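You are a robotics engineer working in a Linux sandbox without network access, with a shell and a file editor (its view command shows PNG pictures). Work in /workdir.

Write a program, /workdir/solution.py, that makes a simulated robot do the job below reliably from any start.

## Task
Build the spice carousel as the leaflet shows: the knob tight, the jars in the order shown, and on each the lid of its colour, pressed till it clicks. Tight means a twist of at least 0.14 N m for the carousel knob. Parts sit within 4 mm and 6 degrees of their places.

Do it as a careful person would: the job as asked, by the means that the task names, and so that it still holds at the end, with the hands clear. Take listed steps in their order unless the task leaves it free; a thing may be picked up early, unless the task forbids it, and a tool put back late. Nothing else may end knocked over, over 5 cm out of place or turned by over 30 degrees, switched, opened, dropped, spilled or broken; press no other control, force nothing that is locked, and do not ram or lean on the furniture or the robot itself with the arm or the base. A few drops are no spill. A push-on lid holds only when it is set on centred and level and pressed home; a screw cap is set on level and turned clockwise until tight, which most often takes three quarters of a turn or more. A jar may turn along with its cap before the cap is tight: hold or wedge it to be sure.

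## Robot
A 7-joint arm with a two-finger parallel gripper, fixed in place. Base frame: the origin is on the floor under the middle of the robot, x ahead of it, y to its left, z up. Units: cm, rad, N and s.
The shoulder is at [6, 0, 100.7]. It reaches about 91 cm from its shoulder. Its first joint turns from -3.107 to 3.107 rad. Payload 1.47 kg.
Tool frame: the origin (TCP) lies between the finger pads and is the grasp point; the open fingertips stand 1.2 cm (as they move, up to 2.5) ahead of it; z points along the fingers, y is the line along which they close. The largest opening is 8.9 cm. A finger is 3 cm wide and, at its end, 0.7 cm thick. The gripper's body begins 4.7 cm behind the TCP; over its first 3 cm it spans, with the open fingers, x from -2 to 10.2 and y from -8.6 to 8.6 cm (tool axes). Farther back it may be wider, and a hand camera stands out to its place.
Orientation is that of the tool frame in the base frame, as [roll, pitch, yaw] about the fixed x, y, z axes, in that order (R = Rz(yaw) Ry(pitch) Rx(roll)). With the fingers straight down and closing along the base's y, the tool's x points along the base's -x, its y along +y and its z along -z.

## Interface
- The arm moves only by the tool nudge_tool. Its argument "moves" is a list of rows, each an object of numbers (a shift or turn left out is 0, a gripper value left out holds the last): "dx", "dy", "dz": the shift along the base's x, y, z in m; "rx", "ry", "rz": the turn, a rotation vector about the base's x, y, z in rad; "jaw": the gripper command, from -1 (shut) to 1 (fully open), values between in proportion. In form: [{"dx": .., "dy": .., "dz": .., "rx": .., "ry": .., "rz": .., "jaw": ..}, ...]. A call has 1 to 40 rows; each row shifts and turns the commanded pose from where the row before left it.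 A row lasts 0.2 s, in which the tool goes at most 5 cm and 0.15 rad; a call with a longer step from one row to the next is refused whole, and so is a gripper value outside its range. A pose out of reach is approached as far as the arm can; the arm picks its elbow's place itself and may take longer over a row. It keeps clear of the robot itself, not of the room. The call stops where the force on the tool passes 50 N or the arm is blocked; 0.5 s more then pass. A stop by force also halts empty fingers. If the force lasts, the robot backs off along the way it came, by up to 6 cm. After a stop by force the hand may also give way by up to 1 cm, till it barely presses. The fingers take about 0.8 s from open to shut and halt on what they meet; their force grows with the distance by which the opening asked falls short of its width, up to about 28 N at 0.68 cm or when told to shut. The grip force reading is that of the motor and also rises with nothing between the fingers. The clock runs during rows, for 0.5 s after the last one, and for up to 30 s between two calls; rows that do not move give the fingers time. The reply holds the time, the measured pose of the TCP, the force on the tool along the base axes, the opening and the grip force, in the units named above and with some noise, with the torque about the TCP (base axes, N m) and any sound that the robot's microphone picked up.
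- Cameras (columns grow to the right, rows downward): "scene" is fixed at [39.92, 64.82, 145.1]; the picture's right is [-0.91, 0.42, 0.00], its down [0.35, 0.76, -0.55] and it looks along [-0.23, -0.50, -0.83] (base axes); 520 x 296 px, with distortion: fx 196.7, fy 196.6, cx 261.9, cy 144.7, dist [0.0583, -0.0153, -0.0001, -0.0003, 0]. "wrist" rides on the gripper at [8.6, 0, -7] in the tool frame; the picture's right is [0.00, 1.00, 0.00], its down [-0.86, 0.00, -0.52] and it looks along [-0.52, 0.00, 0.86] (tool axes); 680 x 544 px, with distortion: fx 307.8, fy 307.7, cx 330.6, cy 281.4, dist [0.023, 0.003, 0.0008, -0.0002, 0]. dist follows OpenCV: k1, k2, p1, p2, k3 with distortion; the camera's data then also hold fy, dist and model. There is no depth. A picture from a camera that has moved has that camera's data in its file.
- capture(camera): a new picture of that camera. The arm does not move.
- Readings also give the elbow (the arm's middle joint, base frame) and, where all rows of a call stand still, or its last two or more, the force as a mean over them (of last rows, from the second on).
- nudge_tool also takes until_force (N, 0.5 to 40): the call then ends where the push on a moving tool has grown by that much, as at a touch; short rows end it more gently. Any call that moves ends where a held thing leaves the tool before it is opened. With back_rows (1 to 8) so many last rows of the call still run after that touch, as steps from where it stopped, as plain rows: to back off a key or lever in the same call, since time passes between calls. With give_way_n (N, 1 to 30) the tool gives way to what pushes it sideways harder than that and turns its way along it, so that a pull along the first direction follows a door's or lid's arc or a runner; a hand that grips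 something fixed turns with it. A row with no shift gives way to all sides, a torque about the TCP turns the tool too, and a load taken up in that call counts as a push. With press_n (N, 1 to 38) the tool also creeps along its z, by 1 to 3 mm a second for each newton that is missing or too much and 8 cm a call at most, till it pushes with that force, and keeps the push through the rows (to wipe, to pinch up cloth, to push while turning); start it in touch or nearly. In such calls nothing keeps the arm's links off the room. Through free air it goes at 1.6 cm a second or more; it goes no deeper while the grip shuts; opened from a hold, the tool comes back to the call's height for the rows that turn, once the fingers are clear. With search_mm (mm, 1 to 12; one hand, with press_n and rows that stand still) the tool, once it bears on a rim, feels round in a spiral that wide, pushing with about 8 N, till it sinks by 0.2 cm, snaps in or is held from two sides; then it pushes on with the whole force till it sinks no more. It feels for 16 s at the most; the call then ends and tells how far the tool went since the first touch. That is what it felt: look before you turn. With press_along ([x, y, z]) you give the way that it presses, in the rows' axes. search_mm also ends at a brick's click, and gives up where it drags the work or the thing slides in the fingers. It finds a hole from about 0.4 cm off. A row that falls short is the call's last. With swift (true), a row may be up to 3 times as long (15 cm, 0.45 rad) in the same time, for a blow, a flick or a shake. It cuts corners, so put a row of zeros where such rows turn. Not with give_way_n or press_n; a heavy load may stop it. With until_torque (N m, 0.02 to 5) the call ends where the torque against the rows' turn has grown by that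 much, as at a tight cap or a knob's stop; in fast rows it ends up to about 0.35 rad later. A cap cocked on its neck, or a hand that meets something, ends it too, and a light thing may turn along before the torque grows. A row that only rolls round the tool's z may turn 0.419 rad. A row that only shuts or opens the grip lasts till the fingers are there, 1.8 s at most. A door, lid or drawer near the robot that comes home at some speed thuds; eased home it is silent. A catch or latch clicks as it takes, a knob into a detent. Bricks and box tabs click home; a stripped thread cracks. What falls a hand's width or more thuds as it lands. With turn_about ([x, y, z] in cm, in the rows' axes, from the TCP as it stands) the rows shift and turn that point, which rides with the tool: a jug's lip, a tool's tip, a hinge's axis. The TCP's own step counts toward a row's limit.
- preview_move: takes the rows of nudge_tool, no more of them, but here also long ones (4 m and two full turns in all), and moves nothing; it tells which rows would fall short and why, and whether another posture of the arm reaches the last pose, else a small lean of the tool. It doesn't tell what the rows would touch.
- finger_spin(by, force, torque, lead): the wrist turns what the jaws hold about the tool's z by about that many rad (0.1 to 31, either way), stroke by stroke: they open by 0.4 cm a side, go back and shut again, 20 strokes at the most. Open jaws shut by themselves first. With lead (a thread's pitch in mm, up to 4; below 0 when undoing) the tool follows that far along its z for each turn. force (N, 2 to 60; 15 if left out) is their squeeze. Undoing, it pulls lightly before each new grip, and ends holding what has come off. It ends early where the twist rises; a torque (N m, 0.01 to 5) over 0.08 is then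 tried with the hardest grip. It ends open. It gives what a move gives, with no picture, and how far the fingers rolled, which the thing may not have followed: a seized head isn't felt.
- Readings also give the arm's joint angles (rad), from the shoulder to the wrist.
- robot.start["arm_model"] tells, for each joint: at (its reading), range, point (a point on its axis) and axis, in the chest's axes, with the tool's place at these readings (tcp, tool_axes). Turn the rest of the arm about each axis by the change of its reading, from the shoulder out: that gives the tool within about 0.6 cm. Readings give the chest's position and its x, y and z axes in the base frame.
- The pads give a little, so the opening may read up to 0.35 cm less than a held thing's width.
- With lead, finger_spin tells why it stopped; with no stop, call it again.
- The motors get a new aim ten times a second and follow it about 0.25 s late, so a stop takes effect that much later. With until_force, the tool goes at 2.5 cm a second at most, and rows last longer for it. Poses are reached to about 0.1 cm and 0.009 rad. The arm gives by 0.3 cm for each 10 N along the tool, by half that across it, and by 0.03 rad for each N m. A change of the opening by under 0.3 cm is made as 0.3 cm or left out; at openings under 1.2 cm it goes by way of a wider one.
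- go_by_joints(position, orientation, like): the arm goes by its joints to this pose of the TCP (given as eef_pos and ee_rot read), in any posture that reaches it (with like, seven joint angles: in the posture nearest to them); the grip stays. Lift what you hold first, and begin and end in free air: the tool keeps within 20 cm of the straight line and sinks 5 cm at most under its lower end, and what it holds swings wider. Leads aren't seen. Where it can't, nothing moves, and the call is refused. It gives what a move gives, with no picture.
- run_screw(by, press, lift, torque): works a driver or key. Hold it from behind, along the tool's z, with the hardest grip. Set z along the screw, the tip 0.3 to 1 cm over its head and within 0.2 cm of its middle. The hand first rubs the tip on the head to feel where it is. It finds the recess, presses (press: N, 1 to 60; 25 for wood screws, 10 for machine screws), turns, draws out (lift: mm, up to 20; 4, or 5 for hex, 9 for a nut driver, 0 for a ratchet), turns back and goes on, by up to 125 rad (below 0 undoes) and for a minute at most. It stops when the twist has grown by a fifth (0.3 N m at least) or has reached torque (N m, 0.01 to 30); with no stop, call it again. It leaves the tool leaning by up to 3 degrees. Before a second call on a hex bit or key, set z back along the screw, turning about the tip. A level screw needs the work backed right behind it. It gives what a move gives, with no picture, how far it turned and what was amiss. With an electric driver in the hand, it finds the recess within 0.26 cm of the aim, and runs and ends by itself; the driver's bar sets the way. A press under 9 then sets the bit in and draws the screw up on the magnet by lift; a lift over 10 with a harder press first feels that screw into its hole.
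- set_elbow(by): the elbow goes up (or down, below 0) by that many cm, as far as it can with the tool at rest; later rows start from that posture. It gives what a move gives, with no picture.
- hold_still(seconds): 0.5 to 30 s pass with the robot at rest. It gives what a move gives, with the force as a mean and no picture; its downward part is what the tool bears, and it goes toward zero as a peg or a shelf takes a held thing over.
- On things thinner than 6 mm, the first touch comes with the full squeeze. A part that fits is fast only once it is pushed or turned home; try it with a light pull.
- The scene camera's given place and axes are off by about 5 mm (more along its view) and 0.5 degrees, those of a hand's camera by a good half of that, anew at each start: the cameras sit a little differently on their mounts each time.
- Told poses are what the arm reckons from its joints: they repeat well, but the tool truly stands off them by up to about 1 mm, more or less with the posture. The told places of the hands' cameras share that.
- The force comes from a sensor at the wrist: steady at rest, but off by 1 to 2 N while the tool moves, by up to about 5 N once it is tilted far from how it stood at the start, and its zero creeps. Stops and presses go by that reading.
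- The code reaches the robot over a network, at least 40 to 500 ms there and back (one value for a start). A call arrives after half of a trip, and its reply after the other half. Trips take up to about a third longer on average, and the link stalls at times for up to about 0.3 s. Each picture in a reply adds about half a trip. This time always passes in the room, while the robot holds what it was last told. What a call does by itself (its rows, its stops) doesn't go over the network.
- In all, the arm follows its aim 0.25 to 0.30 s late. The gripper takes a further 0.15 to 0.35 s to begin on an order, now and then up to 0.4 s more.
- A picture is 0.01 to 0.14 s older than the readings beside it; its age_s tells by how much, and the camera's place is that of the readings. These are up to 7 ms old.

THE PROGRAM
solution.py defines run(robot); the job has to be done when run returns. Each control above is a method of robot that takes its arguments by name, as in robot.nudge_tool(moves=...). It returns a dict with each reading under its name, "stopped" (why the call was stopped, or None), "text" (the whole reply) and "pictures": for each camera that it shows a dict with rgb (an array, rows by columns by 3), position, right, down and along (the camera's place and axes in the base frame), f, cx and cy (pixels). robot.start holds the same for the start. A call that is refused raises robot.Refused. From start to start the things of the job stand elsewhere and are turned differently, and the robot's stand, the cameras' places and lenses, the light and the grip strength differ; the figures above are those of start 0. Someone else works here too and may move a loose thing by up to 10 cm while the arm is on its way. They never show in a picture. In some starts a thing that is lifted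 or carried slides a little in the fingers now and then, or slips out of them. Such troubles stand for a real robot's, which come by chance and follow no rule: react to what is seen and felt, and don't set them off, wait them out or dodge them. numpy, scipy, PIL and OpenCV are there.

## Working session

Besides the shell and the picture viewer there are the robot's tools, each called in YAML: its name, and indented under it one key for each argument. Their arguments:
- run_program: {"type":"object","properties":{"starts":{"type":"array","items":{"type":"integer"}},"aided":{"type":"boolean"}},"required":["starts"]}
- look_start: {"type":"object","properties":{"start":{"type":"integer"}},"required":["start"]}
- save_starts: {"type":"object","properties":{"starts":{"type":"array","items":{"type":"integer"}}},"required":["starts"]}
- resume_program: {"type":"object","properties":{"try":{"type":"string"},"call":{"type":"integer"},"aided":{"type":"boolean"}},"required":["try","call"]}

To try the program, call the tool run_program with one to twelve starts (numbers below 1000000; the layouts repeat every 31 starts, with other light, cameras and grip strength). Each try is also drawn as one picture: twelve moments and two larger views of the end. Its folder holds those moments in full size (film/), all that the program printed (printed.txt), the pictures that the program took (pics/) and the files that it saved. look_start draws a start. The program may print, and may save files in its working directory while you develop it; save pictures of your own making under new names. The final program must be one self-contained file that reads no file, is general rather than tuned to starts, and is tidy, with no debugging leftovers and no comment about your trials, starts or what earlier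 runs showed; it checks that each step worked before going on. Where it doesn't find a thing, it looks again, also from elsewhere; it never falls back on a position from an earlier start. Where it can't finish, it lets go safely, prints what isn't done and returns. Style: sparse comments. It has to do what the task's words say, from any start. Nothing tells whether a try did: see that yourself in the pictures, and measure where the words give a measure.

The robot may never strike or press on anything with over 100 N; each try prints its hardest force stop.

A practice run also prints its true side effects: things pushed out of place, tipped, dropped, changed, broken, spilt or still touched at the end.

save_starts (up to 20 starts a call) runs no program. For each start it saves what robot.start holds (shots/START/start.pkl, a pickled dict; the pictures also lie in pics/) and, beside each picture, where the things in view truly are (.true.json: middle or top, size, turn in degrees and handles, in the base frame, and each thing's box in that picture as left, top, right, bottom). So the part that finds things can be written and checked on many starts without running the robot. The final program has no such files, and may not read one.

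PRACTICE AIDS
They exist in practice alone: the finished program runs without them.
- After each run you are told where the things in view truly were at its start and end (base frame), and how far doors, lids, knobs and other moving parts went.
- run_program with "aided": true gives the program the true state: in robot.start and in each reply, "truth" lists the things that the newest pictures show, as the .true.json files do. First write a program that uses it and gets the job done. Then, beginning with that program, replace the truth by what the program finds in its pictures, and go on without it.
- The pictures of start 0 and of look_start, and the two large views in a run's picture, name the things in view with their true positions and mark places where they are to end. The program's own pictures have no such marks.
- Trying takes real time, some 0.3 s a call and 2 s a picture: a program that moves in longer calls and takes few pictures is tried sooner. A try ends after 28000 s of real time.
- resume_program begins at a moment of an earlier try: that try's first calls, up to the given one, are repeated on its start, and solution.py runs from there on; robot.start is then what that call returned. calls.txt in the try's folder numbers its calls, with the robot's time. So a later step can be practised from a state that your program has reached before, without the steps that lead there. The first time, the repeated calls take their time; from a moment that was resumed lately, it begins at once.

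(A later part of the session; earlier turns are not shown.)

run_program:
  starts: [107,108,109,110,111,112,113,114,115,116,117,118]

```text
start 107: the program ran to its end; ended at 748 s after 269 calls; force stops 0; side effects: none; picture: runs/033_start107/film.png
truly, at the start (base frame, cm): carousel base middle [40.6, 48.4, 81.3], turned -43.0 degrees; bamboo turntable middle [27.2, 63.4, 76.0], turned -53.0 degrees; bamboo jar ring middle [57.3, 39.0, 75.5], turned -139.0 degrees; steel sleeve middle [27.6, 38.0, 76.3], turned 105.0 degrees; red spice jar middle [14.7, 72.8, 77.5], turned 58.0 degrees; yellow spice jar middle [23.5, 45.4, 77.5], turned -171.0 degrees; green spice jar middle [5.6, 62.6, 77.5], turned -161.0 degrees; orange spice jar middle [47.0, 59.7, 77.5], turned 157.0 degrees; blue spice jar middle [15.8, 52.5, 77.5], turned 162.0 degrees; black spice jar middle [12.2, 45.2, 77.5], turned -113.0 degrees; carousel knob middle [43.6, 29.0, 75.6], turned -12.0 degrees; red jar lid middle [35.7, 30.8, 74.8], turned -51.0 degrees; yellow jar lid middle [51.0, 15.5, 74.8], turned 99.0 degrees; green jar lid middle [23.0, 31.8, 74.8], turned 74.0 degrees; orange jar lid middle [30.0, 26.6, 74.8], turned -99.0 degrees; blue jar lid middle [39.7, 18.8, 74.8], turned -19.0 degrees
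truly, at the end (base frame, cm): bamboo turntable middle [40.6, 48.3, 77.8], turned -44.0 degrees; bamboo jar ring middle [40.7, 48.4, 81.3], turned -151.0 degrees; steel sleeve middle [40.6, 48.4, 85.1], turned 105.0 degrees; red spice jar middle [40.8, 54.3, 80.1], turned -130.0 degrees; yellow spice jar middle [35.7, 51.5, 80.1], turned -170.0 degrees; green spice jar middle [35.6, 45.7, 80.1], turned 64.0 degrees; orange spice jar middle [40.5, 42.5, 80.1], turned 159.0 degrees; blue spice jar middle [45.7, 45.4, 80.1], turned 164.0 degrees; black spice jar middle [46.0, 51.3, 80.1], turned -135.0 degrees; carousel knob middle [40.6, 48.4, 89.1], turned -147.0 degrees; red jar lid middle [40.8, 54.3, 83.3], turned -7.0 degrees; yellow jar lid middle [35.7, 51.5, 83.3], turned 99.0 degrees; green jar lid middle [35.6, 45.7, 83.3], turned 75.0 degrees; orange jar lid middle [40.5, 42.5, 83.3], turned -135.0 degrees; blue jar lid middle [45.7, 45.4, 83.3], turned -48.0 degrees; black jar lid middle [46.0, 51.3, 83.3], turned 42.0 degrees
done; 16; real; 554; cpu; 69

start 108: the program ran to its end; ended at 743 s after 290 calls; force stops 0; side effects: none; picture: runs/033_start108/film.png
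truly, at the start (base frame, cm): carousel base middle [41.1, 54.2, 81.3], turned -49.0 degrees; bamboo turntable middle [27.5, 75.5, 76.0], turned -27.0 degrees; bamboo jar ring middle [60.8, 44.4, 75.5], turned 61.0 degrees; steel sleeve middle [46.5, 32.8, 76.3], turned -124.0 degrees; red spice jar middle [14.2, 63.8, 77.5], turned -108.0 degrees; yellow spice jar middle [10.8, 55.6, 77.5], turned -4.0 degrees; green spice jar middle [1.8, 61.3, 77.5], turned 149.0 degrees; orange spice jar middle [46.8, 68.4, 77.5], turned 76.0 degrees; blue spice jar middle [23.3, 55.3, 77.5], turned 66.0 degrees; black spice jar middle [9.9, 69.9, 77.5], turned 55.0 degrees; carousel knob middle [52.3, 61.2, 75.6], turned -24.0 degrees; red jar lid middle [27.6, 45.1, 74.8], turned 78.0 degrees; yellow jar lid middle [40.6, 26.1, 74.8], turned 121.0 degrees; green jar lid middle [35.7, 39.6, 74.8], turned 31.0 degrees; orange jar lid middle [18.1, 50.1, 74.8], turned -110.0 degrees; blue jar lid middle [47.8, 20.5, 74.8], turned 26.0 degrees
truly, at the end (base frame, cm): bamboo turntable middle [41.1, 54.3, 77.8], turned -27.0 degrees; bamboo jar ring middle [41.2, 54.3, 81.3], turned 82.0 degrees; steel sleeve middle [41.2, 54.2, 85.1], turned -126.0 degrees; red spice jar middle [41.9, 60.2, 80.1], turned -108.0 degrees; yellow spice jar middle [36.4, 57.9, 80.1], turned -5.0 degrees; green spice jar middle [35.8, 52.1, 80.1], turned -22.0 degrees; orange spice jar middle [40.4, 48.5, 80.1], turned 74.0 degrees; blue spice jar middle [45.8, 50.7, 80.1], turned 65.0 degrees; black spice jar middle [46.5, 56.5, 80.1], turned 72.0 degrees; carousel knob middle [41.1, 54.2, 89.1], turned 22.0 degrees; red jar lid middle [41.9, 60.2, 83.3], turned 134.0 degrees; yellow jar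 lid middle [36.4, 57.9, 83.3], turned 143.0 degrees; green jar lid middle [35.8, 52.1, 83.3], turned 2.0 degrees; orange jar lid middle [40.4, 48.5, 83.3], turned -112.0 degrees; blue jar lid middle [45.8, 50.7, 83.3], turned 40.0 degrees; black jar lid middle [46.5, 56.5, 83.3], turned -16.0 degrees
done; 16; real; 578; cpu; 78; 176 TROUBLE red lid the red lid is not where it was

start 109: the program ran to its end; ended at 898 s after 341 calls; force stops 0; side effects: none; picture: runs/033_start109/film.png
truly, at the start (base frame, cm): carousel base middle [39.2, 60.8, 81.3], turned 132.0 degrees; bamboo turntable middle [19.6, 76.4, 76.0], turned 25.0 degrees; bamboo jar ring middle [65.4, 45.1, 75.5], turned 39.0 degrees; steel sleeve middle [26.8, 58.1, 76.3], turned 91.0 degrees; red spice jar middle [13.4, 52.2, 77.5], turned -154.0 degrees; yellow spice jar middle [3.5, 51.2, 77.5], turned 26.0 degrees; green spice jar middle [18.8, 41.0, 77.5], turned 41.0 degrees; orange spice jar middle [28.1, 47.7, 77.5], turned -93.0 degrees; blue spice jar middle [8.0, 64.6, 77.5], turned -76.0 degrees; black spice jar middle [-1.0, 65.2, 77.5], turned -131.0 degrees; carousel knob middle [31.0, 36.8, 75.6], turned 59.0 degrees; red jar lid middle [42.5, 44.6, 74.8], turned -63.0 degrees; yellow jar lid middle [50.5, 24.9, 74.8], turned 65.0 degrees; green jar lid middle [47.1, 37.4, 74.8], turned -105.0 degrees; orange jar lid middle [32.7, 27.6, 74.8], turned 22.0 degrees; blue jar lid middle [35.3, 17.4, 74.8], turned 157.0 degrees
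truly, at the end (base frame, cm): bamboo turntable middle [38.1, 59.8, 77.8], turned 25.0 degrees; bamboo jar ring middle [38.1, 59.8, 81.3], turned 32.0 degrees; steel sleeve middle [38.1, 59.8, 85.1], turned 92.0 degrees; red spice jar middle [43.1, 63.0, 80.1], turned -7.0 degrees; yellow spice jar middle [37.8, 65.8, 80.1], turned 26.0 degrees; green spice jar middle [32.9, 62.7, 80.1], turned 44.0 degrees; orange spice jar middle [33.1, 56.7, 80.1], turned -91.0 degrees; blue spice jar middle [38.4, 53.9, 80.1], turned -88.0 degrees; black spice jar middle [43.4, 57.2, 80.1], turned -142.0 degrees; carousel knob middle [38.1, 59.7, 89.1], turned 66.0 degrees; red jar lid middle [43.1, 63.0, 83.3], turned -96.0 degrees; yellow jar lid middle [37.8, 65.8, 83.3], turned 44.0 degrees; green jar lid middle [32.9, 62.7, 83.3], turned -72.0 degrees; orange jar lid middle [33.1, 56.7, 83.3], turned 28.0 degrees; blue jar lid middle [38.4, 53.9, 83.3], turned 142.0 degrees; black jar lid middle [43.4, 57.2, 83.3], turned 175.0 degrees
done; 16; real; 724; cpu; 123; 104 TROUBLE red jar the red jar left the fingers

start 110: the program ran to its end; ended at 789 s after 293 calls; force stops 0; side effects: none; picture: runs/033_start110/film.png
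truly, at the start (base frame, cm): carousel base middle [42.7, 58.3, 81.3], turned -168.0 degrees; bamboo turntable middle [25.7, 75.1, 76.0], turned -37.0 degrees; bamboo jar ring middle [57.8, 43.7, 75.5], turned -45.0 degrees; steel sleeve middle [24.4, 55.1, 76.3], turned 38.0 degrees; red spice jar middle [30.0, 46.0, 77.5], turned 20.0 degrees; yellow spice jar middle [17.0, 51.8, 77.5], turned 83.0 degrees; green spice jar middle [19.1, 61.7, 77.5], turned -52.0 degrees; orange spice jar middle [26.1, 37.5, 77.5], turned 132.0 degrees; blue spice jar middle [7.3, 58.6, 77.5], turned 130.0 degrees; black spice jar middle [1.8, 62.6, 77.5], turned -43.0 degrees; carousel knob middle [43.1, 19.2, 75.6], turned -107.0 degrees; red jar lid middle [37.4, 26.8, 74.8], turned 65.0 degrees; yellow jar lid middle [53.2, 23.1, 74.8], turned 172.0 degrees; green jar lid middle [22.1, 43.7, 74.8], turned -151.0 degrees; orange jar lid middle [33.2, 34.2, 74.8], turned -43.0 degrees; blue jar lid middle [38.8, 42.1, 74.8], turned 133.0 degrees
truly, at the end (base frame, cm): bamboo turntable middle [42.4, 57.1, 77.8], turned -50.0 degrees; bamboo jar ring middle [42.5, 57.2, 81.3], turned -30.0 degrees; steel sleeve middle [42.5, 57.2, 85.1], turned 23.0 degrees; red spice jar middle [37.4, 54.3, 80.1], turned 22.0 degrees; yellow spice jar middle [42.5, 51.4, 80.1], turned 85.0 degrees; green spice jar middle [47.6, 54.4, 80.1], turned -53.0 degrees; orange spice jar middle [47.6, 60.1, 80.1], turned 134.0 degrees; blue spice jar middle [42.6, 63.0, 80.1], turned 133.0 degrees; black spice jar middle [37.3, 60.2, 80.1], turned 93.0 degrees; carousel knob middle [42.4, 57.2, 89.1], turned -100.0 degrees; red jar lid middle [37.4, 54.3, 83.3], turned 80.0 degrees; yellow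 jar lid middle [42.5, 51.4, 83.3], turned -28.0 degrees; green jar lid middle [47.6, 54.4, 83.3], turned -156.0 degrees; orange jar lid middle [47.6, 60.1, 83.3], turned -42.0 degrees; blue jar lid middle [42.6, 63.0, 83.3], turned 165.0 degrees; black jar lid middle [37.3, 60.2, 83.3], turned -142.0 degrees
done; 16; real; 590; cpu; 80; 259 TROUBLE yellow lid the yellow lid is not where it was

start 111: the program ran to its end; ended at 761 s after 283 calls; force stops 0; side effects: none; picture: runs/033_start111/film.png
truly, at the start (base frame, cm): carousel base middle [40.4, 48.8, 81.3], turned 46.0 degrees; bamboo turntable middle [23.4, 70.4, 76.0], turned 51.0 degrees; bamboo jar ring middle [59.9, 39.7, 75.5], turned 52.0 degrees; steel sleeve middle [23.9, 33.4, 76.3], turned -112.0 degrees; red spice jar middle [34.6, 36.6, 77.5], turned 164.0 degrees; yellow spice jar middle [13.8, 48.1, 77.5], turned -124.0 degrees; green spice jar middle [4.3, 60.9, 77.5], turned 21.0 degrees; orange spice jar middle [27.7, 40.7, 77.5], turned -161.0 degrees; blue spice jar middle [12.5, 56.7, 77.5], turned -5.0 degrees; black spice jar middle [39.3, 64.4, 77.5], turned -79.0 degrees; carousel knob middle [34.2, 58.4, 75.6], turned 54.0 degrees; red jar lid middle [41.1, 19.1, 74.8], turned -164.0 degrees; yellow jar lid middle [57.3, 20.9, 74.8], turned 78.0 degrees; green jar lid middle [52.8, 53.7, 74.8], turned 160.0 degrees; orange jar lid middle [40.0, 29.3, 74.8], turned 19.0 degrees; blue jar lid middle [49.4, 15.2, 74.8], turned -53.0 degrees
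truly, at the end (base frame, cm): bamboo turntable middle [40.4, 48.8, 77.8], turned 45.0 degrees; bamboo jar ring middle [40.4, 48.8, 81.3], turned 89.0 degrees; steel sleeve middle [40.5, 48.8, 85.1], turned -112.0 degrees; red spice jar middle [40.5, 54.8, 80.1], turned 166.0 degrees; yellow spice jar middle [35.3, 52.0, 80.1], turned -123.0 degrees; green spice jar middle [35.2, 46.0, 80.1], turned -107.0 degrees; orange spice jar middle [40.4, 43.0, 80.1], turned -179.0 degrees; blue spice jar middle [45.5, 45.9, 80.1], turned -10.0 degrees; black spice jar middle [45.6, 51.8, 80.1], turned -25.0 degrees; carousel knob middle [40.4, 48.7, 89.1], turned 60.0 degrees; red jar lid middle [40.5, 54.8, 83.3], turned -161.0 degrees; yellow jar lid middle [35.3, 52.0, 83.3], turned 80.0 degrees; green jar lid middle [35.2, 46.0, 83.3], turned -29.0 degrees; orange jar lid middle [40.4, 43.0, 83.3], turned 14.0 degrees; blue jar lid middle [45.5, 45.9, 83.3], turned 148.0 degrees; black jar lid middle [45.6, 51.8, 83.3], turned -9.0 degrees
done; 16; real; 615; cpu; 85; 126 TROUBLE orange jar the orange jar is not where it was

start 112: the program ran to its end; ended at 953 s after 333 calls; force stops 0; side effects: none; picture: runs/033_start112/film.png
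truly, at the start (base frame, cm): carousel base middle [39.2, 57.2, 81.3], turned -42.0 degrees; bamboo turntable middle [21.8, 82.5, 76.0], turned 132.0 degrees; bamboo jar ring middle [58.1, 46.8, 75.5], turned 147.0 degrees; steel sleeve middle [24.2, 51.8, 76.3], turned -101.0 degrees; red spice jar middle [34.3, 75.9, 77.5], turned 36.0 degrees; yellow spice jar middle [28.4, 67.0, 77.5], turned 158.0 degrees; green spice jar middle [10.8, 67.8, 77.5], turned -119.0 degrees; orange spice jar middle [21.6, 62.7, 77.5], turned -110.0 degrees; blue spice jar middle [14.1, 49.2, 77.5], turned -40.0 degrees; black spice jar middle [2.9, 70.3, 77.5], turned -63.0 degrees; carousel knob middle [30.6, 45.5, 75.6], turned -89.0 degrees; red jar lid middle [30.4, 35.2, 74.8], turned -54.0 degrees; yellow jar lid middle [48.9, 30.4, 74.8], turned 103.0 degrees; green jar lid middle [49.2, 65.6, 74.8], turned -172.0 degrees; orange jar lid middle [37.1, 41.4, 74.8], turned -52.0 degrees; blue jar lid middle [37.1, 26.6, 74.8], turned -4.0 degrees
truly, at the end (base frame, cm): bamboo turntable middle [39.3, 57.2, 77.8], turned 131.0 degrees; bamboo jar ring middle [39.3, 57.2, 81.3], turned 148.0 degrees; steel sleeve middle [39.3, 57.2, 85.1], turned -172.0 degrees; red spice jar middle [39.1, 51.3, 80.1], turned 38.0 degrees; yellow spice jar middle [44.4, 54.2, 80.1], turned 151.0 degrees; green spice jar middle [44.6, 60.0, 80.1], turned -135.0 degrees; orange spice jar middle [39.6, 63.2, 80.1], turned -110.0 degrees; blue spice jar middle [34.3, 60.5, 80.1], turned -38.0 degrees; black spice jar middle [34.1, 54.6, 80.1], turned 133.0 degrees; carousel knob middle [39.2, 57.2, 89.1], turned -85.0 degrees; red jar lid middle [39.1, 51.3, 83.3], turned -75.0 degrees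; yellow jar lid middle [44.4, 54.2, 83.3], turned -45.0 degrees; green jar lid middle [44.6, 60.0, 83.3], turned -157.0 degrees; orange jar lid middle [39.6, 63.2, 83.3], turned -31.0 degrees; blue jar lid middle [34.3, 60.5, 83.3], turned 14.0 degrees; black jar lid middle [34.1, 54.6, 83.3], turned 35.0 degrees
done; 16; real; 638; cpu; 123; 73 TROUBLE sleeve the sleeve left the fingers

start 113: the program ran to its end; ended at 873 s after 311 calls; force stops 0; side effects: none; picture: runs/033_start113/film.png
truly, at the start (base frame, cm): carousel base middle [75.9, 6.2, 81.3], turned 170.0 degrees; bamboo turntable middle [73.0, 27.7, 76.0], turned -98.0 degrees; bamboo jar ring middle [76.5, -13.8, 75.5], turned -83.0 degrees; steel sleeve middle [57.7, -5.7, 76.3], turned -40.0 degrees; red spice jar middle [49.9, 20.7, 77.5], turned -152.0 degrees; yellow spice jar middle [47.9, 13.5, 77.5], turned 20.0 degrees; green spice jar middle [43.1, 35.6, 77.5], turned 82.0 degrees; orange spice jar middle [58.0, 19.3, 77.5], turned -156.0 degrees; blue spice jar middle [57.9, 31.2, 77.5], turned -100.0 degrees; black spice jar middle [50.2, 36.4, 77.5], turned 164.0 degrees; carousel knob middle [55.2, 9.7, 75.6], turned 3.0 degrees; red jar lid middle [51.6, -8.2, 74.8], turned -69.0 degrees; yellow jar lid middle [77.6, -29.8, 74.8], turned -119.0 degrees; green jar lid middle [63.4, 5.3, 74.8], turned -81.0 degrees; orange jar lid middle [53.3, 0.3, 74.8], turned 0.0 degrees; blue jar lid middle [57.7, -16.5, 74.8], turned 148.0 degrees
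truly, at the end (base frame, cm): bamboo turntable middle [73.9, 6.3, 77.8], turned -99.0 degrees; bamboo jar ring middle [74.0, 6.3, 81.3], turned -84.0 degrees; steel sleeve middle [74.0, 6.3, 85.1], turned -39.0 degrees; red spice jar middle [73.4, 12.3, 80.1], turned -143.0 degrees; yellow spice jar middle [68.7, 8.6, 80.1], turned 19.0 degrees; green spice jar middle [69.3, 2.7, 80.1], turned 82.0 degrees; orange spice jar middle [74.8, 0.4, 80.1], turned -156.0 degrees; blue spice jar middle [79.5, 4.0, 80.1], turned -102.0 degrees; black spice jar middle [78.7, 9.9, 80.1], turned 164.0 degrees; carousel knob middle [74.0, 6.2, 89.1], turned 4.0 degrees; red jar lid middle [73.4, 12.3, 83.3], turned -57.0 degrees; yellow jar lid middle [68.7, 8.6, 83.3], turned -90.0 degrees; green jar lid middle [69.3, 2.7, 83.3], turned 39.0 degrees; orange jar lid middle [74.8, 0.4, 83.3], turned 0.0 degrees; blue jar lid middle [79.5, 4.0, 83.3], turned 150.0 degrees; black jar lid middle [78.7, 9.9, 83.3], turned -13.0 degrees
done; 16; real; 647; cpu; 89; 111 TROUBLE red jar the red jar is not where it was

start 114: the program ran to its end; ended at 739 s after 269 calls; force stops 0; side effects: none; picture: runs/033_start114/film.png
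truly, at the start (base frame, cm): carousel base middle [51.6, 7.3, 81.3], turned -92.0 degrees; bamboo turntable middle [52.8, 25.8, 76.0], turned -86.0 degrees; bamboo jar ring middle [62.2, -17.2, 75.5], turned -96.0 degrees; steel sleeve middle [26.4, 24.7, 76.3], turned -150.0 degrees; red spice jar middle [38.8, 17.5, 77.5], turned 158.0 degrees; yellow spice jar middle [26.9, 1.6, 77.5], turned 50.0 degrees; green spice jar middle [56.8, 40.6, 77.5], turned -40.0 degrees; orange spice jar middle [30.7, 9.5, 77.5], turned 173.0 degrees; blue spice jar middle [33.9, 29.4, 77.5], turned 121.0 degrees; black spice jar middle [31.5, 37.2, 77.5], turned 30.0 degrees; carousel knob middle [45.4, -5.3, 75.6], turned 15.0 degrees; red jar lid middle [38.4, -3.8, 74.8], turned -70.0 degrees; yellow jar lid middle [38.4, -11.6, 74.8], turned 37.0 degrees; green jar lid middle [62.8, -0.5, 74.8], turned -81.0 degrees; orange jar lid middle [29.4, -9.0, 74.8], turned -149.0 degrees; blue jar lid middle [30.5, -22.5, 74.8], turned -125.0 degrees
truly, at the end (base frame, cm): bamboo turntable middle [51.4, 7.3, 77.8], turned -111.0 degrees; bamboo jar ring middle [51.6, 7.2, 81.3], turned -73.0 degrees; steel sleeve middle [51.5, 7.3, 85.1], turned -158.0 degrees; red spice jar middle [47.5, 2.9, 80.1], turned 160.0 degrees; yellow spice jar middle [53.4, 1.6, 80.1], turned 41.0 degrees; green spice jar middle [57.4, 5.8, 80.1], turned 5.0 degrees; orange spice jar middle [55.8, 11.5, 80.1], turned 176.0 degrees; blue spice jar middle [50.1, 12.9, 80.1], turned 123.0 degrees; black spice jar middle [45.9, 8.6, 80.1], turned -133.0 degrees; carousel knob middle [51.5, 7.2, 89.1], turned 22.0 degrees; red jar lid middle [47.5, 2.9, 83.3], turned -68.0 degrees; yellow jar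 lid middle [53.4, 1.6, 83.3], turned 21.0 degrees; green jar lid middle [57.4, 5.8, 83.3], turned -66.0 degrees; orange jar lid middle [55.8, 11.5, 83.3], turned -142.0 degrees; blue jar lid middle [50.1, 12.9, 83.3], turned -87.0 degrees; black jar lid middle [45.9, 8.6, 83.3], turned 59.0 degrees
done; 16; real; 547; cpu; 76

start 115: the program ran to its end; ended at 652 s after 241 calls; force stops 0; side effects: none; picture: runs/033_start115/film.png
truly, at the start (base frame, cm): carousel base middle [42.6, 59.5, 81.3], turned -48.0 degrees; bamboo turntable middle [27.3, 81.5, 76.0], turned -89.0 degrees; bamboo jar ring middle [59.3, 45.1, 75.5], turned -42.0 degrees; steel sleeve middle [15.9, 53.4, 76.3], turned 26.0 degrees; red spice jar middle [26.8, 52.3, 77.5], turned -79.0 degrees; yellow spice jar middle [29.8, 45.3, 77.5], turned -130.0 degrees; green spice jar middle [3.4, 65.2, 77.5], turned -105.0 degrees; orange spice jar middle [23.3, 58.8, 77.5], turned -47.0 degrees; blue spice jar middle [21.1, 47.0, 77.5], turned -171.0 degrees; black spice jar middle [14.6, 71.0, 77.5], turned -44.0 degrees; carousel knob middle [40.7, 41.5, 75.6], turned -98.0 degrees; red jar lid middle [35.2, 50.5, 74.8], turned -108.0 degrees; yellow jar lid middle [52.7, 31.5, 74.8], turned -116.0 degrees; green jar lid middle [56.3, 65.5, 74.8], turned 156.0 degrees; orange jar lid middle [32.9, 35.1, 74.8], turned -109.0 degrees; blue jar lid middle [62.0, 28.9, 74.8], turned -130.0 degrees
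truly, at the end (base frame, cm): carousel base middle [41.2, 58.3, 81.3], turned -48.0 degrees; bamboo turntable middle [41.2, 58.2, 77.8], turned -101.0 degrees; bamboo jar ring middle [41.2, 58.2, 81.3], turned -33.0 degrees; steel sleeve middle [41.3, 58.3, 85.1], turned 30.0 degrees; red spice jar middle [26.8, 52.3, 77.5], turned -79.0 degrees; yellow spice jar middle [29.8, 45.3, 77.5], turned -130.0 degrees; green spice jar middle [3.4, 65.2, 77.5], turned -105.0 degrees; orange spice jar middle [23.3, 58.8, 77.5], turned -47.0 degrees; blue spice jar middle [21.1, 47.0, 77.5], turned -171.0 degrees; black spice jar middle [14.6, 71.0, 77.5], turned -44.0 degrees; carousel knob middle [41.3, 52.4, 78.2], turned -19.0 degrees; red jar lid middle [14.5, 61.9, 74.8], turned -11.0 degrees; yellow jar lid middle [52.7, 31.5, 74.8], turned -116.0 degrees; green jar lid middle [46.4, 36.6, 74.8], turned -152.0 degrees; orange jar lid middle [32.9, 35.1, 74.8], turned -109.0 degrees; blue jar lid middle [62.0, 28.9, 74.8], turned -130.0 degrees
Stopped because the knob was not found. Not done: knob, red jar, black jar, blue jar, orange jar, green jar, yellow jar, red lid, black lid, blue lid, orange lid, green lid, yellow lid.
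done; 3; real; 714; cpu; 216; 72 TROUBLE ring the ring is not where it was; 122 TROUBLE knob the knob is not on the stud; 139 TROUBLE knob the knob was not found; 156 TROUBLE knob the knob was not found; 173 TROUBLE knob the knob was not found; 190 TROUBLE knob the knob was not found; 207 TROUBLE knob the knob was not found; 224 TROUBLE knob the knob was not found

start 116: the program ran to its end; ended at 507 s after 181 calls; force stops 0; side effects: none; picture: runs/033_start116/film.png
truly, at the start (base frame, cm): carousel base middle [61.8, 17.0, 81.3], turned -90.0 degrees; bamboo turntable middle [66.7, 42.5, 76.0], turned -72.0 degrees; bamboo jar ring middle [65.1, -8.6, 75.5], turned -179.0 degrees; steel sleeve middle [52.1, 28.0, 76.3], turned -96.0 degrees; red spice jar middle [50.6, 34.4, 77.5], turned 161.0 degrees; yellow spice jar middle [41.1, 10.2, 77.5], turned 13.0 degrees; green spice jar middle [40.3, 18.3, 77.5], turned -39.0 degrees; orange spice jar middle [48.9, 20.5, 77.5], turned -112.0 degrees; blue spice jar middle [47.7, 43.0, 77.5], turned -84.0 degrees; black spice jar middle [40.0, 49.4, 77.5], turned 53.0 degrees; carousel knob middle [39.5, 36.4, 75.6], turned 162.0 degrees; red jar lid middle [68.7, 5.4, 74.8], turned 17.0 degrees; yellow jar lid middle [45.2, 2.2, 74.8], turned -63.0 degrees; green jar lid middle [47.0, -14.3, 74.8], turned 80.0 degrees; orange jar lid middle [55.8, 5.4, 74.8], turned 98.0 degrees; blue jar lid middle [42.7, -4.7, 74.8], turned -88.0 degrees
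truly, at the end (base frame, cm): carousel base middle [66.8, 18.0, 81.3], turned -94.0 degrees; bamboo turntable middle [57.7, 14.8, 77.4], turned -95.0 degrees; bamboo jar ring middle [65.1, -8.6, 75.5], turned -179.0 degrees; steel sleeve middle [52.1, 28.0, 76.3], turned -96.0 degrees; red spice jar middle [50.6, 34.4, 77.5], turned 161.0 degrees; yellow spice jar middle [41.1, 10.2, 77.5], turned 13.0 degrees; green spice jar middle [40.3, 18.3, 77.5], turned -39.0 degrees; orange spice jar middle [48.4, 20.6, 77.5], turned -116.0 degrees; blue spice jar middle [47.7, 43.0, 77.5], turned -84.0 degrees; black spice jar middle [40.0, 49.4, 77.5], turned 53.0 degrees; carousel knob middle [39.5, 36.4, 75.6], turned 162.0 degrees; red jar lid middle [68.7, 5.4, 74.8], turned 17.0 degrees; yellow jar lid middle [45.2, 2.2, 74.8], turned -63.0 degrees; green jar lid middle [47.0, -14.3, 74.8], turned 80.0 degrees; orange jar lid middle [55.2, 4.3, 74.8], turned 100.0 degrees; blue jar lid middle [42.7, -4.7, 74.8], turned -88.0 degrees
Stopped because the turntable was not found. Not done: turntable, ring, sleeve, knob, black jar, blue jar, orange jar, green jar, yellow jar, red jar, black lid, blue lid, orange lid, green lid, yellow lid, red lid.
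done; 0; real; 601; cpu; 152; 64 TROUBLE turntable the carousel is not where it was; 80 TROUBLE turntable the turntable was not found; 96 TROUBLE turntable the turntable was not found; 112 TROUBLE turntable the turntable was not found; 129 TROUBLE turntable the turntable was not found; 145 TROUBLE turntable the turntable was not found; 162 TROUBLE turntable the turntable was not found; 178 TROUBLE turntable the turntable was not found

start 117: the program ran to its end; ended at 1119 s after 383 calls; force stops 0; side effects: none; picture: runs/033_start117/film.png
truly, at the start (base frame, cm): carousel base middle [66.9, 2.4, 81.3], turned -8.0 degrees; bamboo turntable middle [70.7, 21.8, 76.0], turned -177.0 degrees; bamboo jar ring middle [71.4, -17.1, 75.5], turned -93.0 degrees; steel sleeve middle [46.0, 4.9, 76.3], turned -38.0 degrees; red spice jar middle [53.1, 5.3, 77.5], turned -10.0 degrees; yellow spice jar middle [55.2, 14.5, 77.5], turned 2.0 degrees; green spice jar middle [51.4, 32.2, 77.5], turned -69.0 degrees; orange spice jar middle [50.1, 25.2, 77.5], turned 171.0 degrees; blue spice jar middle [43.4, 16.6, 77.5], turned -104.0 degrees; black spice jar middle [61.4, 36.4, 77.5], turned 62.0 degrees; carousel knob middle [52.1, -8.8, 75.6], turned 154.0 degrees; red jar lid middle [39.3, -2.1, 74.8], turned -72.0 degrees; yellow jar lid middle [46.4, -1.7, 74.8], turned -179.0 degrees; green jar lid middle [39.8, -29.7, 74.8], turned -131.0 degrees; orange jar lid middle [52.4, -26.9, 74.8], turned -43.0 degrees; blue jar lid middle [67.9, -31.8, 74.8], turned -96.0 degrees
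truly, at the end (base frame, cm): bamboo turntable middle [66.9, 2.5, 77.8], turned 168.0 degrees; bamboo jar ring middle [67.0, 2.4, 81.3], turned -88.0 degrees; steel sleeve middle [66.9, 2.4, 85.1], turned -34.0 degrees; red spice jar middle [72.1, -0.4, 80.1], turned 7.0 degrees; yellow spice jar middle [71.9, 5.5, 80.1], turned 8.0 degrees; green spice jar middle [66.8, 8.4, 80.1], turned 58.0 degrees; orange spice jar middle [61.9, 5.2, 80.1], turned 167.0 degrees; blue spice jar middle [62.1, -0.7, 80.1], turned -106.0 degrees; black spice jar middle [67.3, -3.5, 80.1], turned 41.0 degrees; carousel knob middle [66.9, 2.4, 89.1], turned 157.0 degrees; red jar lid middle [72.1, -0.4, 83.3], turned -132.0 degrees; yellow jar lid middle [71.9, 5.5, 83.3], turned -133.0 degrees; green jar lid middle [66.8, 8.4, 83.3], turned -124.0 degrees; orange jar lid middle [61.9, 5.2, 83.3], turned -61.0 degrees; blue jar lid middle [62.1, -0.7, 83.3], turned 44.0 degrees; black jar lid middle [67.3, -3.5, 83.3], turned -71.0 degrees
done; 16; real; 805; cpu; 116; 172 TROUBLE red lid the red lid left the fingers; 185 TROUBLE red lid the red lid is not where it was; 226 TROUBLE red lid the red lid does not go down to its seat

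start 118: the program ran to its end; ended at 759 s after 282 calls; force stops 0; side effects: none; picture: runs/033_start118/film.png
truly, at the start (base frame, cm): carousel base middle [73.2, 14.7, 81.3], turned 170.0 degrees; bamboo turntable middle [73.7, 41.6, 76.0], turned -83.0 degrees; bamboo jar ring middle [72.8, -6.4, 75.5], turned -97.0 degrees; steel sleeve middle [44.8, 18.1, 76.3], turned 146.0 degrees; red spice jar middle [59.0, 23.9, 77.5], turned -142.0 degrees; yellow spice jar middle [47.4, 29.3, 77.5], turned -1.0 degrees; green spice jar middle [43.0, 47.5, 77.5], turned 46.0 degrees; orange spice jar middle [57.6, 30.8, 77.5], turned -81.0 degrees; blue spice jar middle [56.6, 39.5, 77.5], turned 50.0 degrees; black spice jar middle [51.2, 47.0, 77.5], turned -70.0 degrees; carousel knob middle [48.4, 8.0, 75.6], turned 16.0 degrees; red jar lid middle [57.9, -6.3, 74.8], turned -169.0 degrees; yellow jar lid middle [54.7, -13.0, 74.8], turned -10.0 degrees; green jar lid middle [57.2, 1.1, 74.8], turned -87.0 degrees; orange jar lid middle [55.4, 9.8, 74.8], turned 106.0 degrees; blue jar lid middle [49.2, 0.2, 74.8], turned -126.0 degrees
truly, at the end (base frame, cm): bamboo turntable middle [72.2, 14.2, 77.8], turned -95.0 degrees; bamboo jar ring middle [72.4, 14.3, 81.3], turned -74.0 degrees; steel sleeve middle [72.3, 14.2, 85.1], turned 142.0 degrees; red spice jar middle [66.7, 15.9, 80.1], turned -141.0 degrees; yellow spice jar middle [68.2, 10.1, 80.1], turned -1.0 degrees; green spice jar middle [74.0, 8.6, 80.1], turned 46.0 degrees; orange spice jar middle [78.2, 12.7, 80.1], turned -80.0 degrees; blue spice jar middle [76.6, 18.5, 80.1], turned 50.0 degrees; black spice jar middle [70.9, 20.0, 80.1], turned 64.0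 degrees; carousel knob middle [72.3, 14.3, 89.1], turned 23.0 degrees; red jar lid middle [66.7, 15.9, 83.3], turned 146.0 degrees; yellow jar lid middle [68.2, 10.1, 83.3], turned -41.0 degrees; green jar lid middle [74.0, 8.6, 83.3], turned -88.0 degrees; orange jar lid middle [78.2, 12.7, 83.3], turned 121.0 degrees; blue jar lid middle [76.6, 18.5, 83.3], turned -126.0 degrees; black jar lid middle [70.9, 20.0, 83.3], turned 177.0 degrees
done; 16; real; 567; cpu; 67
```

```bash
cd /workdir; sed -n '/plan knob/,/^122 TROUBLE/p' runs/033_start115/log.txt | cut -c1-300; echo; echo =====; sed -n '/plan turntable/,/^64 TROUBLE/p' runs/033_start116/log.txt | cut -c1-330
```

```text
110 plan knob 0.03 tilt 0.00 -2.19 -2.34 0.02 0.02
111   . 262.40 [40.57 41.73 93.45] e [-0.12  0.01 -0.02] F [-0.5  0.2  0.2] w 5.24 q [ 0.63  0.27  0.28  1.81 -0.09  1.07 -0.9 ] 
112 confirm knob [-0.1  -0.09] 0.82 51 colour 0.05
113   . 268.00 [40.61 41.66 81.6 ] e [ 0.02  0.03 -0.02] F [-0.2 -0.2  0.1] w 5.24 q [ 0.64  0.44  0.26  1.93 -0.15  0.79 -0.85] 
114 confirm knob [ 0.04 -0.  ] 0.64 65 colour 0.11
115   . 270.30 [40.61 41.57 77.82] e [-0.02 -0.05 -0.  ] F [-0.4 -0.2  0.1] w 5.24 q [ 0.65  0.52  0.24  1.94 -0.19  0.71 -0.82] 
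116   . 272.30 [40.6  41.57 77.83] e [-0.03 -0.05  0.01] F [-0.4 -0.2  0.1] w 3.56 q [ 0.65  0.52  0.24  1.94 -0.19  0.71 -0.82] 
116 grip knob 3.56 0.00
117   . 273.10 [40.58 41.57 79.33] e [-0.05 -0.05  0.01] F [-0.6 -0.3  0. ] w 3.56 q [ 0.65  0.48  0.25  1.94 -0.18  0.74 -0.83] 
118   . 275.70 [41.18 58.27 94.31] e [ 0.02 -0.   -0.02] F [ 0.2  0.1 -0.1] w 3.56 q [ 0.92  0.87  0.25  0.84 -0.2   1.46 -0.72] 
119 held knob [ 0.08 -0.13  0.01 -0.03 -0.  ] 0.64 0.64
119 carousel [41.13 58.39] moved [-0.03  0.08] 0.00 score 0.64 425
120   . 277.30 [41.22 58.3  94.03] e [0.04 0.01 0.03] F [-0.1 -0.5 -0.2] w 3.56 q [ 0.92  0.89  0.25  0.82 -0.21  1.46 -0.72] 
121   . 278.80 [41.17 58.33 92.29] e [-0.01  0.04  0.74] F [0.  1.2 0. ] w 3.56 q [ 0.92  0.89  0.25  0.87 -0.21  1.42 -0.73] {'stopped': 'stopped in row 2: the force on the tool changed by as much as was aske', 'stopped in row 2': 'the force on the tool changed by as much as was asked; the commande
121 lowered knob [-0.03  0.03  0.34] [0.  1.2 0. ]
122   . 301.60 [41.12 58.29 92.24] e [-0.05 -0.04 -0.05] F [-0.2 -0.3 -0.1] w 0.00 q [ 0.94  0.88  0.2   0.88 -0.17  1.41 -0.21] {'stopped': 'the grip shut on nothing', 'fingers rolled': '3.665', 'strokes': '2'}
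122 spin 3.67 the grip shut on nothing [-0.01 -0.1   4.74]
122 TROUBLE knob the knob is not on the stud

=====
33 plan turntable 0.54 tilt -0.65 -2.58 -2.26 0.01 0.51
34   . 98.60 [66.29 41.92 93.1 ] e [ 0.04  0.09 -0.01] F [-0.4  0.4 -0.5] w 4.37 q [ 0.24  0.67  0.4   1.49  0.31  0.53 -0.91] 
35 confirm turntable [ 0.09 -0.19] 0.83 172 colour 0.05
36   . 103.80 [66.32 41.66 82.93] e [-0.02  0.02  0.05] F [-0.5  0.1 -0.4] w 4.37 q [ 0.22  0.83  0.43  1.54  0.32  0.33 -1.01] 
37 confirm turntable [-0.03 -0.02] 0.81 170 colour 0.04
38   . 106.80 [66.37 41.57 78.01] e [ 0.06 -0.05 -0.02] F [-0.4  0.3 -0.2] w 4.37 q [ 0.21  0.94  0.45  1.51  0.31  0.27 -1.06] 
39   . 108.80 [66.36 41.58 78.03] e [ 0.05 -0.04  0.  ] F [-0.5  0.2 -0.2] w 2.81 q [ 0.21  0.94  0.45  1.51  0.31  0.27 -1.06] 
39 grip turntable 2.81 -0.65
40   . 109.80 [66.24 41.58 79.38] e [-0.07 -0.04 -0.15] F [-0.2  0.4 -1.9] w 2.81 q [ 0.21  0.9   0.45  1.53  0.31  0.29 -1.04] 
41   . 113.40 [61.45 16.23 94.6 ] e [-0.03 -0.04 -0.02] F [-0.3  0.1 -1.7] w 2.81 q [-0.35  0.22  0.52  2.02  0.71  0.71 -1.54] 
42 held turntable [ 0.02 -0.06 -0.   -0.06  0.  ] 0.76 0.76
43   . 115.50 [61.59 16.21 94.29] e [ 0.04 -0.05  0.02] F [-0.4  0.2 -1.7] w 2.81 q [-0.35  0.23  0.52  2.01  0.71  0.7  -1.55] 
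44   . 117.40 [61.55 16.29 92.62] e [-0.    0.03 13.25] F [-0.3  0.3 -1.7] w 2.76 q [-0.34  0.26  0.52  2.03  0.72  0.66 -1.57] {'stopped': 'stopped in row 2: the force on the tool changed by as much as was aske', 'stopped in row 2': 'the force on the tool changed by as much as was asked; the commanded p'}
44 lowered turntable [ 0.    0.03 12.85] [-0.3  0.3 -1.7]
45   . 121.80 [61.31 16.04 90.99] e [-0.24 -0.25 -1.63] F [-0.4  0.3 -1.7] w 2.60 q [-0.38  0.26  0.58  2.11  0.9   0.53 -1.78] {'stopped': 'stopped in row 3: it sank and bears again, or is held from two sides; ', 'the tool went since the first ': '[-0.25, -0.2, -1.11]', 'stopped in row 3': 'it sank and bears again, or is held f
46 held turntable [0. 0. 0. 0. 0.] 0.01 0.07
46 lowered turntable [ 0.15 -0.13 11.28] [-0.4  0.3 -1.7]
47   . 133.40 [60.23 14.96 86.94] e [-1.08 -1.08 -4.05] F [-1.7 -1.9  0.5] w 2.60 q [-0.48  0.31  0.69  2.21  1.42  0.37 -2.32] {'the tool went since the first ': '[-1.12, -1.02, -3.99]'}
48 held turntable [0. 0. 0. 0. 0.] -0.01 0.03
48 lowered turntable [-0.35 -1.04  7.42] [-1.7 -1.9  0.5]
49   . 139.90 [59.91 14.63 84.72] e [-0.32 -0.33 -2.22] F [-0.7 -0.6  0.2] w 2.60 q [-0.47  0.36  0.69  2.21  1.5   0.31 -2.42] {'stopped': 'stopped in row 3: it sank and bears again, or is held from two sides; ', 'the tool went since the first ': '[-0.33, -0.28, -0.9]', 'stopped in row 3': 'it sank and bears again, or is held f
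50 held turntable [0. 0. 0. 0. 0.] -0.01 0.02
50 lowered turntable [-0.66 -1.46  5.18] [-0.7 -0.6  0.2]
51   . 158.30 [58.91 14.37 84.19] e [-1.   -0.26 -0.53] F [-4.2 -4.   7.3] w 2.60 q [-0.45  0.34  0.69  2.23  1.72  0.26 -2.57] {'the tool went since the first ': '[-1.02, -0.23, -0.53]'}
52 held turntable [0. 0. 0. 0. 0.] 0.01 0.05
52 lowered turntable [-1.55 -1.84  4.66] [-4.2 -4.   7.3]
53   . 168.80 [58.17 14.07 83.64] e [-0.74 -0.3  -0.55] F [-0.1  0.   0.8] w 2.60 q [-0.46  0.34  0.67  2.26  1.64  0.33 -2.55] {'stopped': 'stopped in row 3: it sank and bears again, or is held from two sides; ', 'the tool went since the first ': '[-0.74, -0.29, -0.55]', 'stopped in row 3': 'it sank and bears again, or is held 
54 held turntable [0. 0. 0. 0. 0.] -0.02 0.02
54 lowered turntable [-2.36 -2.04  4.11] [-0.1  0.   0.8]
55   . 175.70 [57.84 13.73 82.92] e [-0.33 -0.34 -0.72] F [-0.7 -0.2 -0.4] w 2.60 q [-0.46  0.35  0.67  2.27  1.71  0.33 -2.64] {'stopped': 'stopped in row 3: it sank and bears again, or is held from two sides; ', 'the tool went since the first ': '[-0.32, -0.36, -0.72]', 'stopped in row 3': 'it sank and bears again, or is held 
56 held turntable [0. 0. 0. 0. 0.] 0.01 0.02
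56 lowered turntable [-2.63 -2.38  3.41] [-0.7 -0.2 -0.4]
57   . 180.40 [57.45 13.65 82.03] e [-0.39 -0.08 -0.89] F [-1.4 -0.7 -1.5] w 2.60 q [-0.45  0.36  0.65  2.27  1.82  0.32 -2.76] {'stopped': 'stopped in row 3: it sank and bears again, or is held from two sides; ', 'the tool went since the first ': '[-0.38, -0.12, -0.86]', 'stopped in row 3': 'it sank and bears again, or is held 
58 held turntable [ 0.28 -0.69  0.36 -0.02 -0.  ] 0.51 0.05
58 lowered turntable [-2.84 -1.9   3.43] [-1.4 -0.7 -1.5]
59   . 185.90 [57.06 13.64 80.88] e [-0.39 -0.01 -1.15] F [-1.5 -0.4 -1.2] w 2.60 q [-0.45  0.38  0.64  2.27  1.81  0.34 -2.78] {'stopped': 'stopped in row 3: it sank and bears again, or is held from two sides; ', 'the tool went since the first ': '[-0.42, -0.02, -1.15]', 'stopped in row 3': 'it sank and bears again, or is held 
60 held turntable [-0.09  0.21 -0.15  0.01  0.  ] 0.79 0.08
60 lowered turntable [-3.31 -2.04  1.98] [-1.5 -0.4 -1.2]
61   . 194.30 [56.92 13.65 79.28] e [-0.14  0.01 -1.6 ] F [-1.  -0.3  0.2] w 2.60 q [-0.38  0.42  0.6   2.25  1.46  0.28 -2.38] {'stopped': 'stopped in row 3: it sank and bears again, or is held from two sides; ', 'the tool went since the first ': '[-0.15, 0.01, -1.6]', 'stopped in row 3': 'it sank and bears again, or is held fr
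61 lowered turntable [-3.92 -2.16  0.14] [-1.  -0.3  0.2]
62   . 195.60 [56.97 13.68 79.33] e [0.05 0.03 0.05] F [-0.6  0.1  0.1] w 3.56 q [-0.39  0.42  0.6   2.25  1.47  0.28 -2.39] 
63   . 197.60 [56.92 13.66 93.5 ] e [0.   0.01 0.08] F [-0.5  0.3 -0.4] w 3.56 q [-0.34  0.08  0.45  2.19  0.86  0.73 -1.7 ] 
64 carousel [62.24 17.04] moved [ 0.42 -0.04] -0.00 score 0.05 177
64 TROUBLE turntable the carousel is not where it was
```

```bash
cd /workdir; for f in runs/02[2-8]*/log.txt runs/033*/log.txt; do grep -h "lowered knob\|^[0-9]* spin" $f | head -3 | cut -d' ' -f2- | sed 's/lowered knob/L/; s/spin 12.01 None/S/' | tr '\n' ' ' | cut -c1-150; echo " $(echo $f | cut -c6-18)"; done | grep "^L" | sort -k4 ; grep -v '^[0-9]*   \.' runs/033_start116/log.txt | sed -n '1,/plan turntable/p' | cut -c1-250
```

```text
L [-0.03 -0.    0.08] [ 0.1 -0.3  0.6] S [-0.06 -0.16  4.24] S [-0.13 -0.19  4.13] 
L [-0.01  0.    0.2 ] [-0.4 -0.4  0.3] S [-0.11 -0.02  4.28] S [-0.09 -0.08  4.05] 
L [-0.02  0.    0.44] [ 0.  -0.3  0.6] L [-0.08 -0.06 -0.09] [0.6 0.4 0.8] S [-0.1   0.07  4.15] 
L [-0.05  0.   -0.02] [0.3 0.2 0.2] S [-0.18 -0.02  4.36] S [-0.07 -0.07  4.15] 
L [ 0.   -0.06  0.09] [0.  0.4 0.4] S [0.04 0.04 4.31] S [ 0.07 -0.01  4.12] 
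L [ 0.   -0.1   0.11] [ 0.1 -0.6  0.9] S [-0.12 -0.15  4.28] S [-0.04 -0.14  4.16] 
L [0.12 0.   0.17] [ 2.2  0.6 -0.4] S [-0.01 -0.04  4.33] S [-0.03 -0.11  4.13] 
L [-0.01 -0.1  -0.  ] [-0.1 -0.3  0.5] S [-0.02 -0.02  4.4 ] S [-0.07  0.04  4.33] 
L [-0.06 -0.06  0.01] [-0.3  0.   0.4] S [0.03 0.06 4.29] S [0.02 0.1  4.1 ] 
L [-0.03  0.09  0.01] [0.2 0.4 1.4] S [-0.16 -0.04  4.36] S [-0.2  -0.05  4.13] 
L [-0.01 -0.01  0.05] [-0.6 -0.5  0.6] S [-0.27 -0.03  4.33] S [-0.18 -0.11  4.17] 
L [-0.09 -0.05  0.05] [-1.4  0.2 -1. ] S [-0.04  0.05  4.74] S [-0.11  0.08  4.12] 
L [-0.1  -0.01  0.06] [-0.1  0.   0.5] S [-0.13  0.11  4.37] S [-0.14  0.08  4.19] 
L [-0.06  0.05  0.06] [-0.2  0.3  0. ] S [-0.06  0.01  4.2 ] S [-0.11  0.02  4.06] 
L [-0.1  -0.01  0.07] [ 0.1 -0.1  0.8] S [-0.11 -0.04  4.27] S [-0.1  -0.02  4.1 ] 
L [-0.03 -0.07  0.07] [-0.1 -0.3  0.4] S [-0.15 -0.1   4.35] S [-0.09 -0.08  4.23] 
L [-0.08  0.04  0.08] [-0.3  0.4  0.7] S [-0.19  0.05  4.3 ] S [-0.07  0.21  4.12] 
L [-0.08  0.02  0.09] [ 0.2 -0.5  0.8] S [-0.07  0.1   4.34] S [-0.06 -0.    4.19] 
L [-0.08  0.08  0.09] [-0.4  0.   1. ] S [-0.15  0.17  4.4 ] S [-0.09  0.12  4.16] 
L [-0.06 -0.06  0.09] [0.  0.3 0.2] S [-0.01 -0.03  4.29] S [-0.1   0.03  4.17] 
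L [-0.06  0.03  0.11] [ 0.4 -0.1  0.9] S [-0.11  0.17  4.3 ] S [-0.16  0.21  4.14] 
L [-0.06  0.03  0.11] [-0.2  0.   0.6] S [-0.06  0.06  4.29] S [-0.1   0.1   3.99] 
L [-0.08  0.02  0.12] [-4.  -0.7  1. ] S [-0.13 -0.02  4.31] S [-0.13 -0.    4.11] 
L [-0.04  0.02  0.13] [ 0.1 -0.1  0.8] S [ 0.03 -0.11  4.34] S [ 0.   -0.11  4.13] 
L [-0.09  0.04  0.13] [-0.1  0.3  0.2] S [-0.27  0.09  4.36] S [-0.17  0.09  4.19] 
L [-0.04  0.02  0.13] [-0.4  0.   0.5] S [-0.13 -0.1   4.45] S [-0.13 -0.08  4.2 ] 
L [-0.   -0.01  0.14] [0.2 0.2 0.6] S [-0.1  -0.02  4.22] S [-0.12  0.    4.12] 
L [-0.05  0.07  0.18] [-1.3  1.1  0.8] S [-0.15  0.11  4.4 ] S [-0.12  0.11  4.12] 
L [-0.05  0.01  0.19] [0.8 0.7 0.2] S [ 0.01 -0.04  4.32] S [ 0.03 -0.05  4.16] 
L [-0.06 -0.04  0.26] [ 0.  -0.2  0.6] S [-0.05 -0.13  4.35] S [-0.06 -0.15  4.21] 
L [-0.01  0.02  0.33] [-0.3  0.1 -0.1] S [-0.03  0.04  4.74] S [-0.05 -0.06  4.04] 
L [-0.03  0.03  0.34] [0.  1.2 0. ] spin 3.67 the grip shut on nothing [-0.01 -0.1   4.74] 
L [-0.01  0.02  0.37] [ 0.2 -0.5 -0.1] L [-0.12 -0.08 -0.06] [ 0.5 -0.2  0. ] S [-0.06 -0.08  4.25] 
L [-0.06  0.09  0.41] [-0.1 -0.5  0.6] L [ 0.01 -0.03 -0.05] [-0.8 -1.   1.4] S [0.01 0.11 4.48] 
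L [-0.02  0.02  0.41] [-0.4 -0.1  0.2] L [-0.15 -0.01  0.02] [-0.7 -0.4  1.1] S [-0.13 -0.09  4.29] 
L [-0.    0.05  0.44] [0.6 0.  0.7] L [-0.06 -0.08 -0.04] [0.5 0.2 1.5] S [-0.06 -0.09  4.34] 
L [-0.01 -0.02  0.54] [-0.3 -0.3  0.9] L [0.4  0.18 0.17] [-0.6 -0.1  0.3] S [-0.12  0.03  4.43] 
L [-0.03 -0.01  0.57] [-0.2  0.2 -0.2] L [0.04 0.11 0.07] [1.7 0.5 0.4] S [-0.02 -0.02  4.28] 
L [-0.03  0.08  0.6 ] [ 0.  -0.3  0.2] L [0.08 0.01 0.12] [-0.7 -1.4  1.2] S [-0.11 -0.13  4.28] 
L [-0.06 -0.04 -0.  ] [0.5 0.2 0.2] S [-0.19 -0.01  4.27] S [-0.14 -0.01  4.09] 
L [ 0.03 -0.01  0.07] [-0.3  0.7  1. ] S [-0.1   0.05  4.41] S [-0.05  0.01  4.22] 
L [ 0.03 -0.01  0.57] [-0.2 -0.1  0.3] L [-0.11 -0.    0.08] [-0.8 -1.2  1.7] S [-0.08 -0.07  4.27] 
L [-0.04 -0.06 -0.01] [-0.2  0.1  0.5] S [-0.02  0.08  4.29] S [0.   0.1  4.15] 
L [-0.05  0.05 -0.06] [-0.5  0.4  0.1] S [0.02 0.07 4.24] S [-0.01  0.07  4.28] 
L [ 0.01 -0.08  0.04] [-0.1  0.3  0.5] S [ 0.04 -0.13  4.55] S [ 0.02 -0.18  4.24] 
L [0.02 0.11 0.02] [2. 1. 0.] S [0.04 0.11 4.31] S [0.03 0.1  4.2 ] 
L [0.02 0.06 0.03] [-0.1  0.4  0.3] S [0.13 0.16 4.27] S [0.06 0.18 4.17] 
L [0.05 0.05 0.03] [0.1 0.7 0.6] S [0.03 0.13 4.35] S [-0.06  0.09  4.13] 
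L [0.04 0.06 0.08] [2.8 0.5 0.8] S [0.04 0.06 4.25] S [0.03 0.05 4.09] 
L [0.01 0.06 0.11] [-0.4  0.3 -0.1] S [-0.    0.07  4.37] S [-0.    0.08  4.26] 
L [0.08 0.05 0.11] [0.2 0.3 0.7] S [0.08 0.06 4.44] S [0.02 0.09 4.14] 
L [0.03 0.01 0.12] [-0.2  0.1  0.8] S [0.07 0.03 4.36] S [ 0.04 -0.03  4.23] 
L [0.11 0.05 0.2 ] [2.  1.3 0.3] S [0.09 0.   4.32] S [0.08 0.05 4.18] 
L [0.04 0.05 0.35] [ 0.  -0.2  0.7] S [ 0.11 -0.04  4.83] S [ 0.09 -0.05  4.15] 
L [0.02 0.01 0.4 ] [ 2.9  0.2 -1.3] L [0.11 0.07 0.03] [-9.  -2.2  8. ] S [-0.05  0.12  4.26] 
L [0.   0.04 0.45] [-0.8  0.5  0.1] L [-0.08  0.09  0.02] [ 1.9  5.3 -1.9] S [-0.13  0.02  4.25] 
L [0.1  0.04 0.57] [ 0.3 -0.3  0.9] L [-0.01 -0.01 -0.03] [ 2.   0.6 -0.2] S [-0.14 -0.02  4.31] 
1 elbow 19.14 [  6.59  20.1  122.7 ]
2 elbow after [  3.4    3.73 130.1 ] t: 4.1
eef_pos: [44.43, 10.97, 114.01]
ee_rot: [-3.14, 0.0, -2.73]
ft_force: [0.1, -0.2, 0.1]
ft_torque: [0.03, 0.01, 0.0]
width: 8.88
grip_force: 0.0
20 stock 16 of 16 ring[65.3 -8.5] turntable[66.6 42.6] orange jar[48.8 20.6] red jar[50.5 34.5] blue jar[47.5 43.1] black jar[39.8 49.4] yellow jar[41.1 10.1] green jar[40.2 18.3] orange lid[55.9  5.4] red lid[68.8  5.5] knob[39.3 36.4] blue lid[42.8
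20 mount [ 0.05 -0.08 -0.42  0.   -0.01  0.01] ['black', 'blue', 'orange', 'green', 'yellow', 'red'] 74.60 45.80
20 aside [43.41 27.78 74.  ] 0.05 -2.08 0.14
20 move aside black lid [0. 0. 1.] 0.05 -2.34
22 confirm black lid [-0.15 -0.02] 0.63 57 colour 0.02
24 confirm black lid [-0.01 -0.08] 0.68 57 colour 0.20
26 grip black lid 4.16 0.05
29 held black lid [ 0.08 -0.08  0.01 -0.04  0.  ] 0.74 0.74
31 set down black lid [ 0.08 -0.09  0.03] stopped in row 3: the force on the tool changed by as much as was asked; the commanded pose now lies on the row's line, as far along as the tool got
33 plan turntable 0.54 tilt -0.65 -2.58 -2.26 0.01 0.51
```

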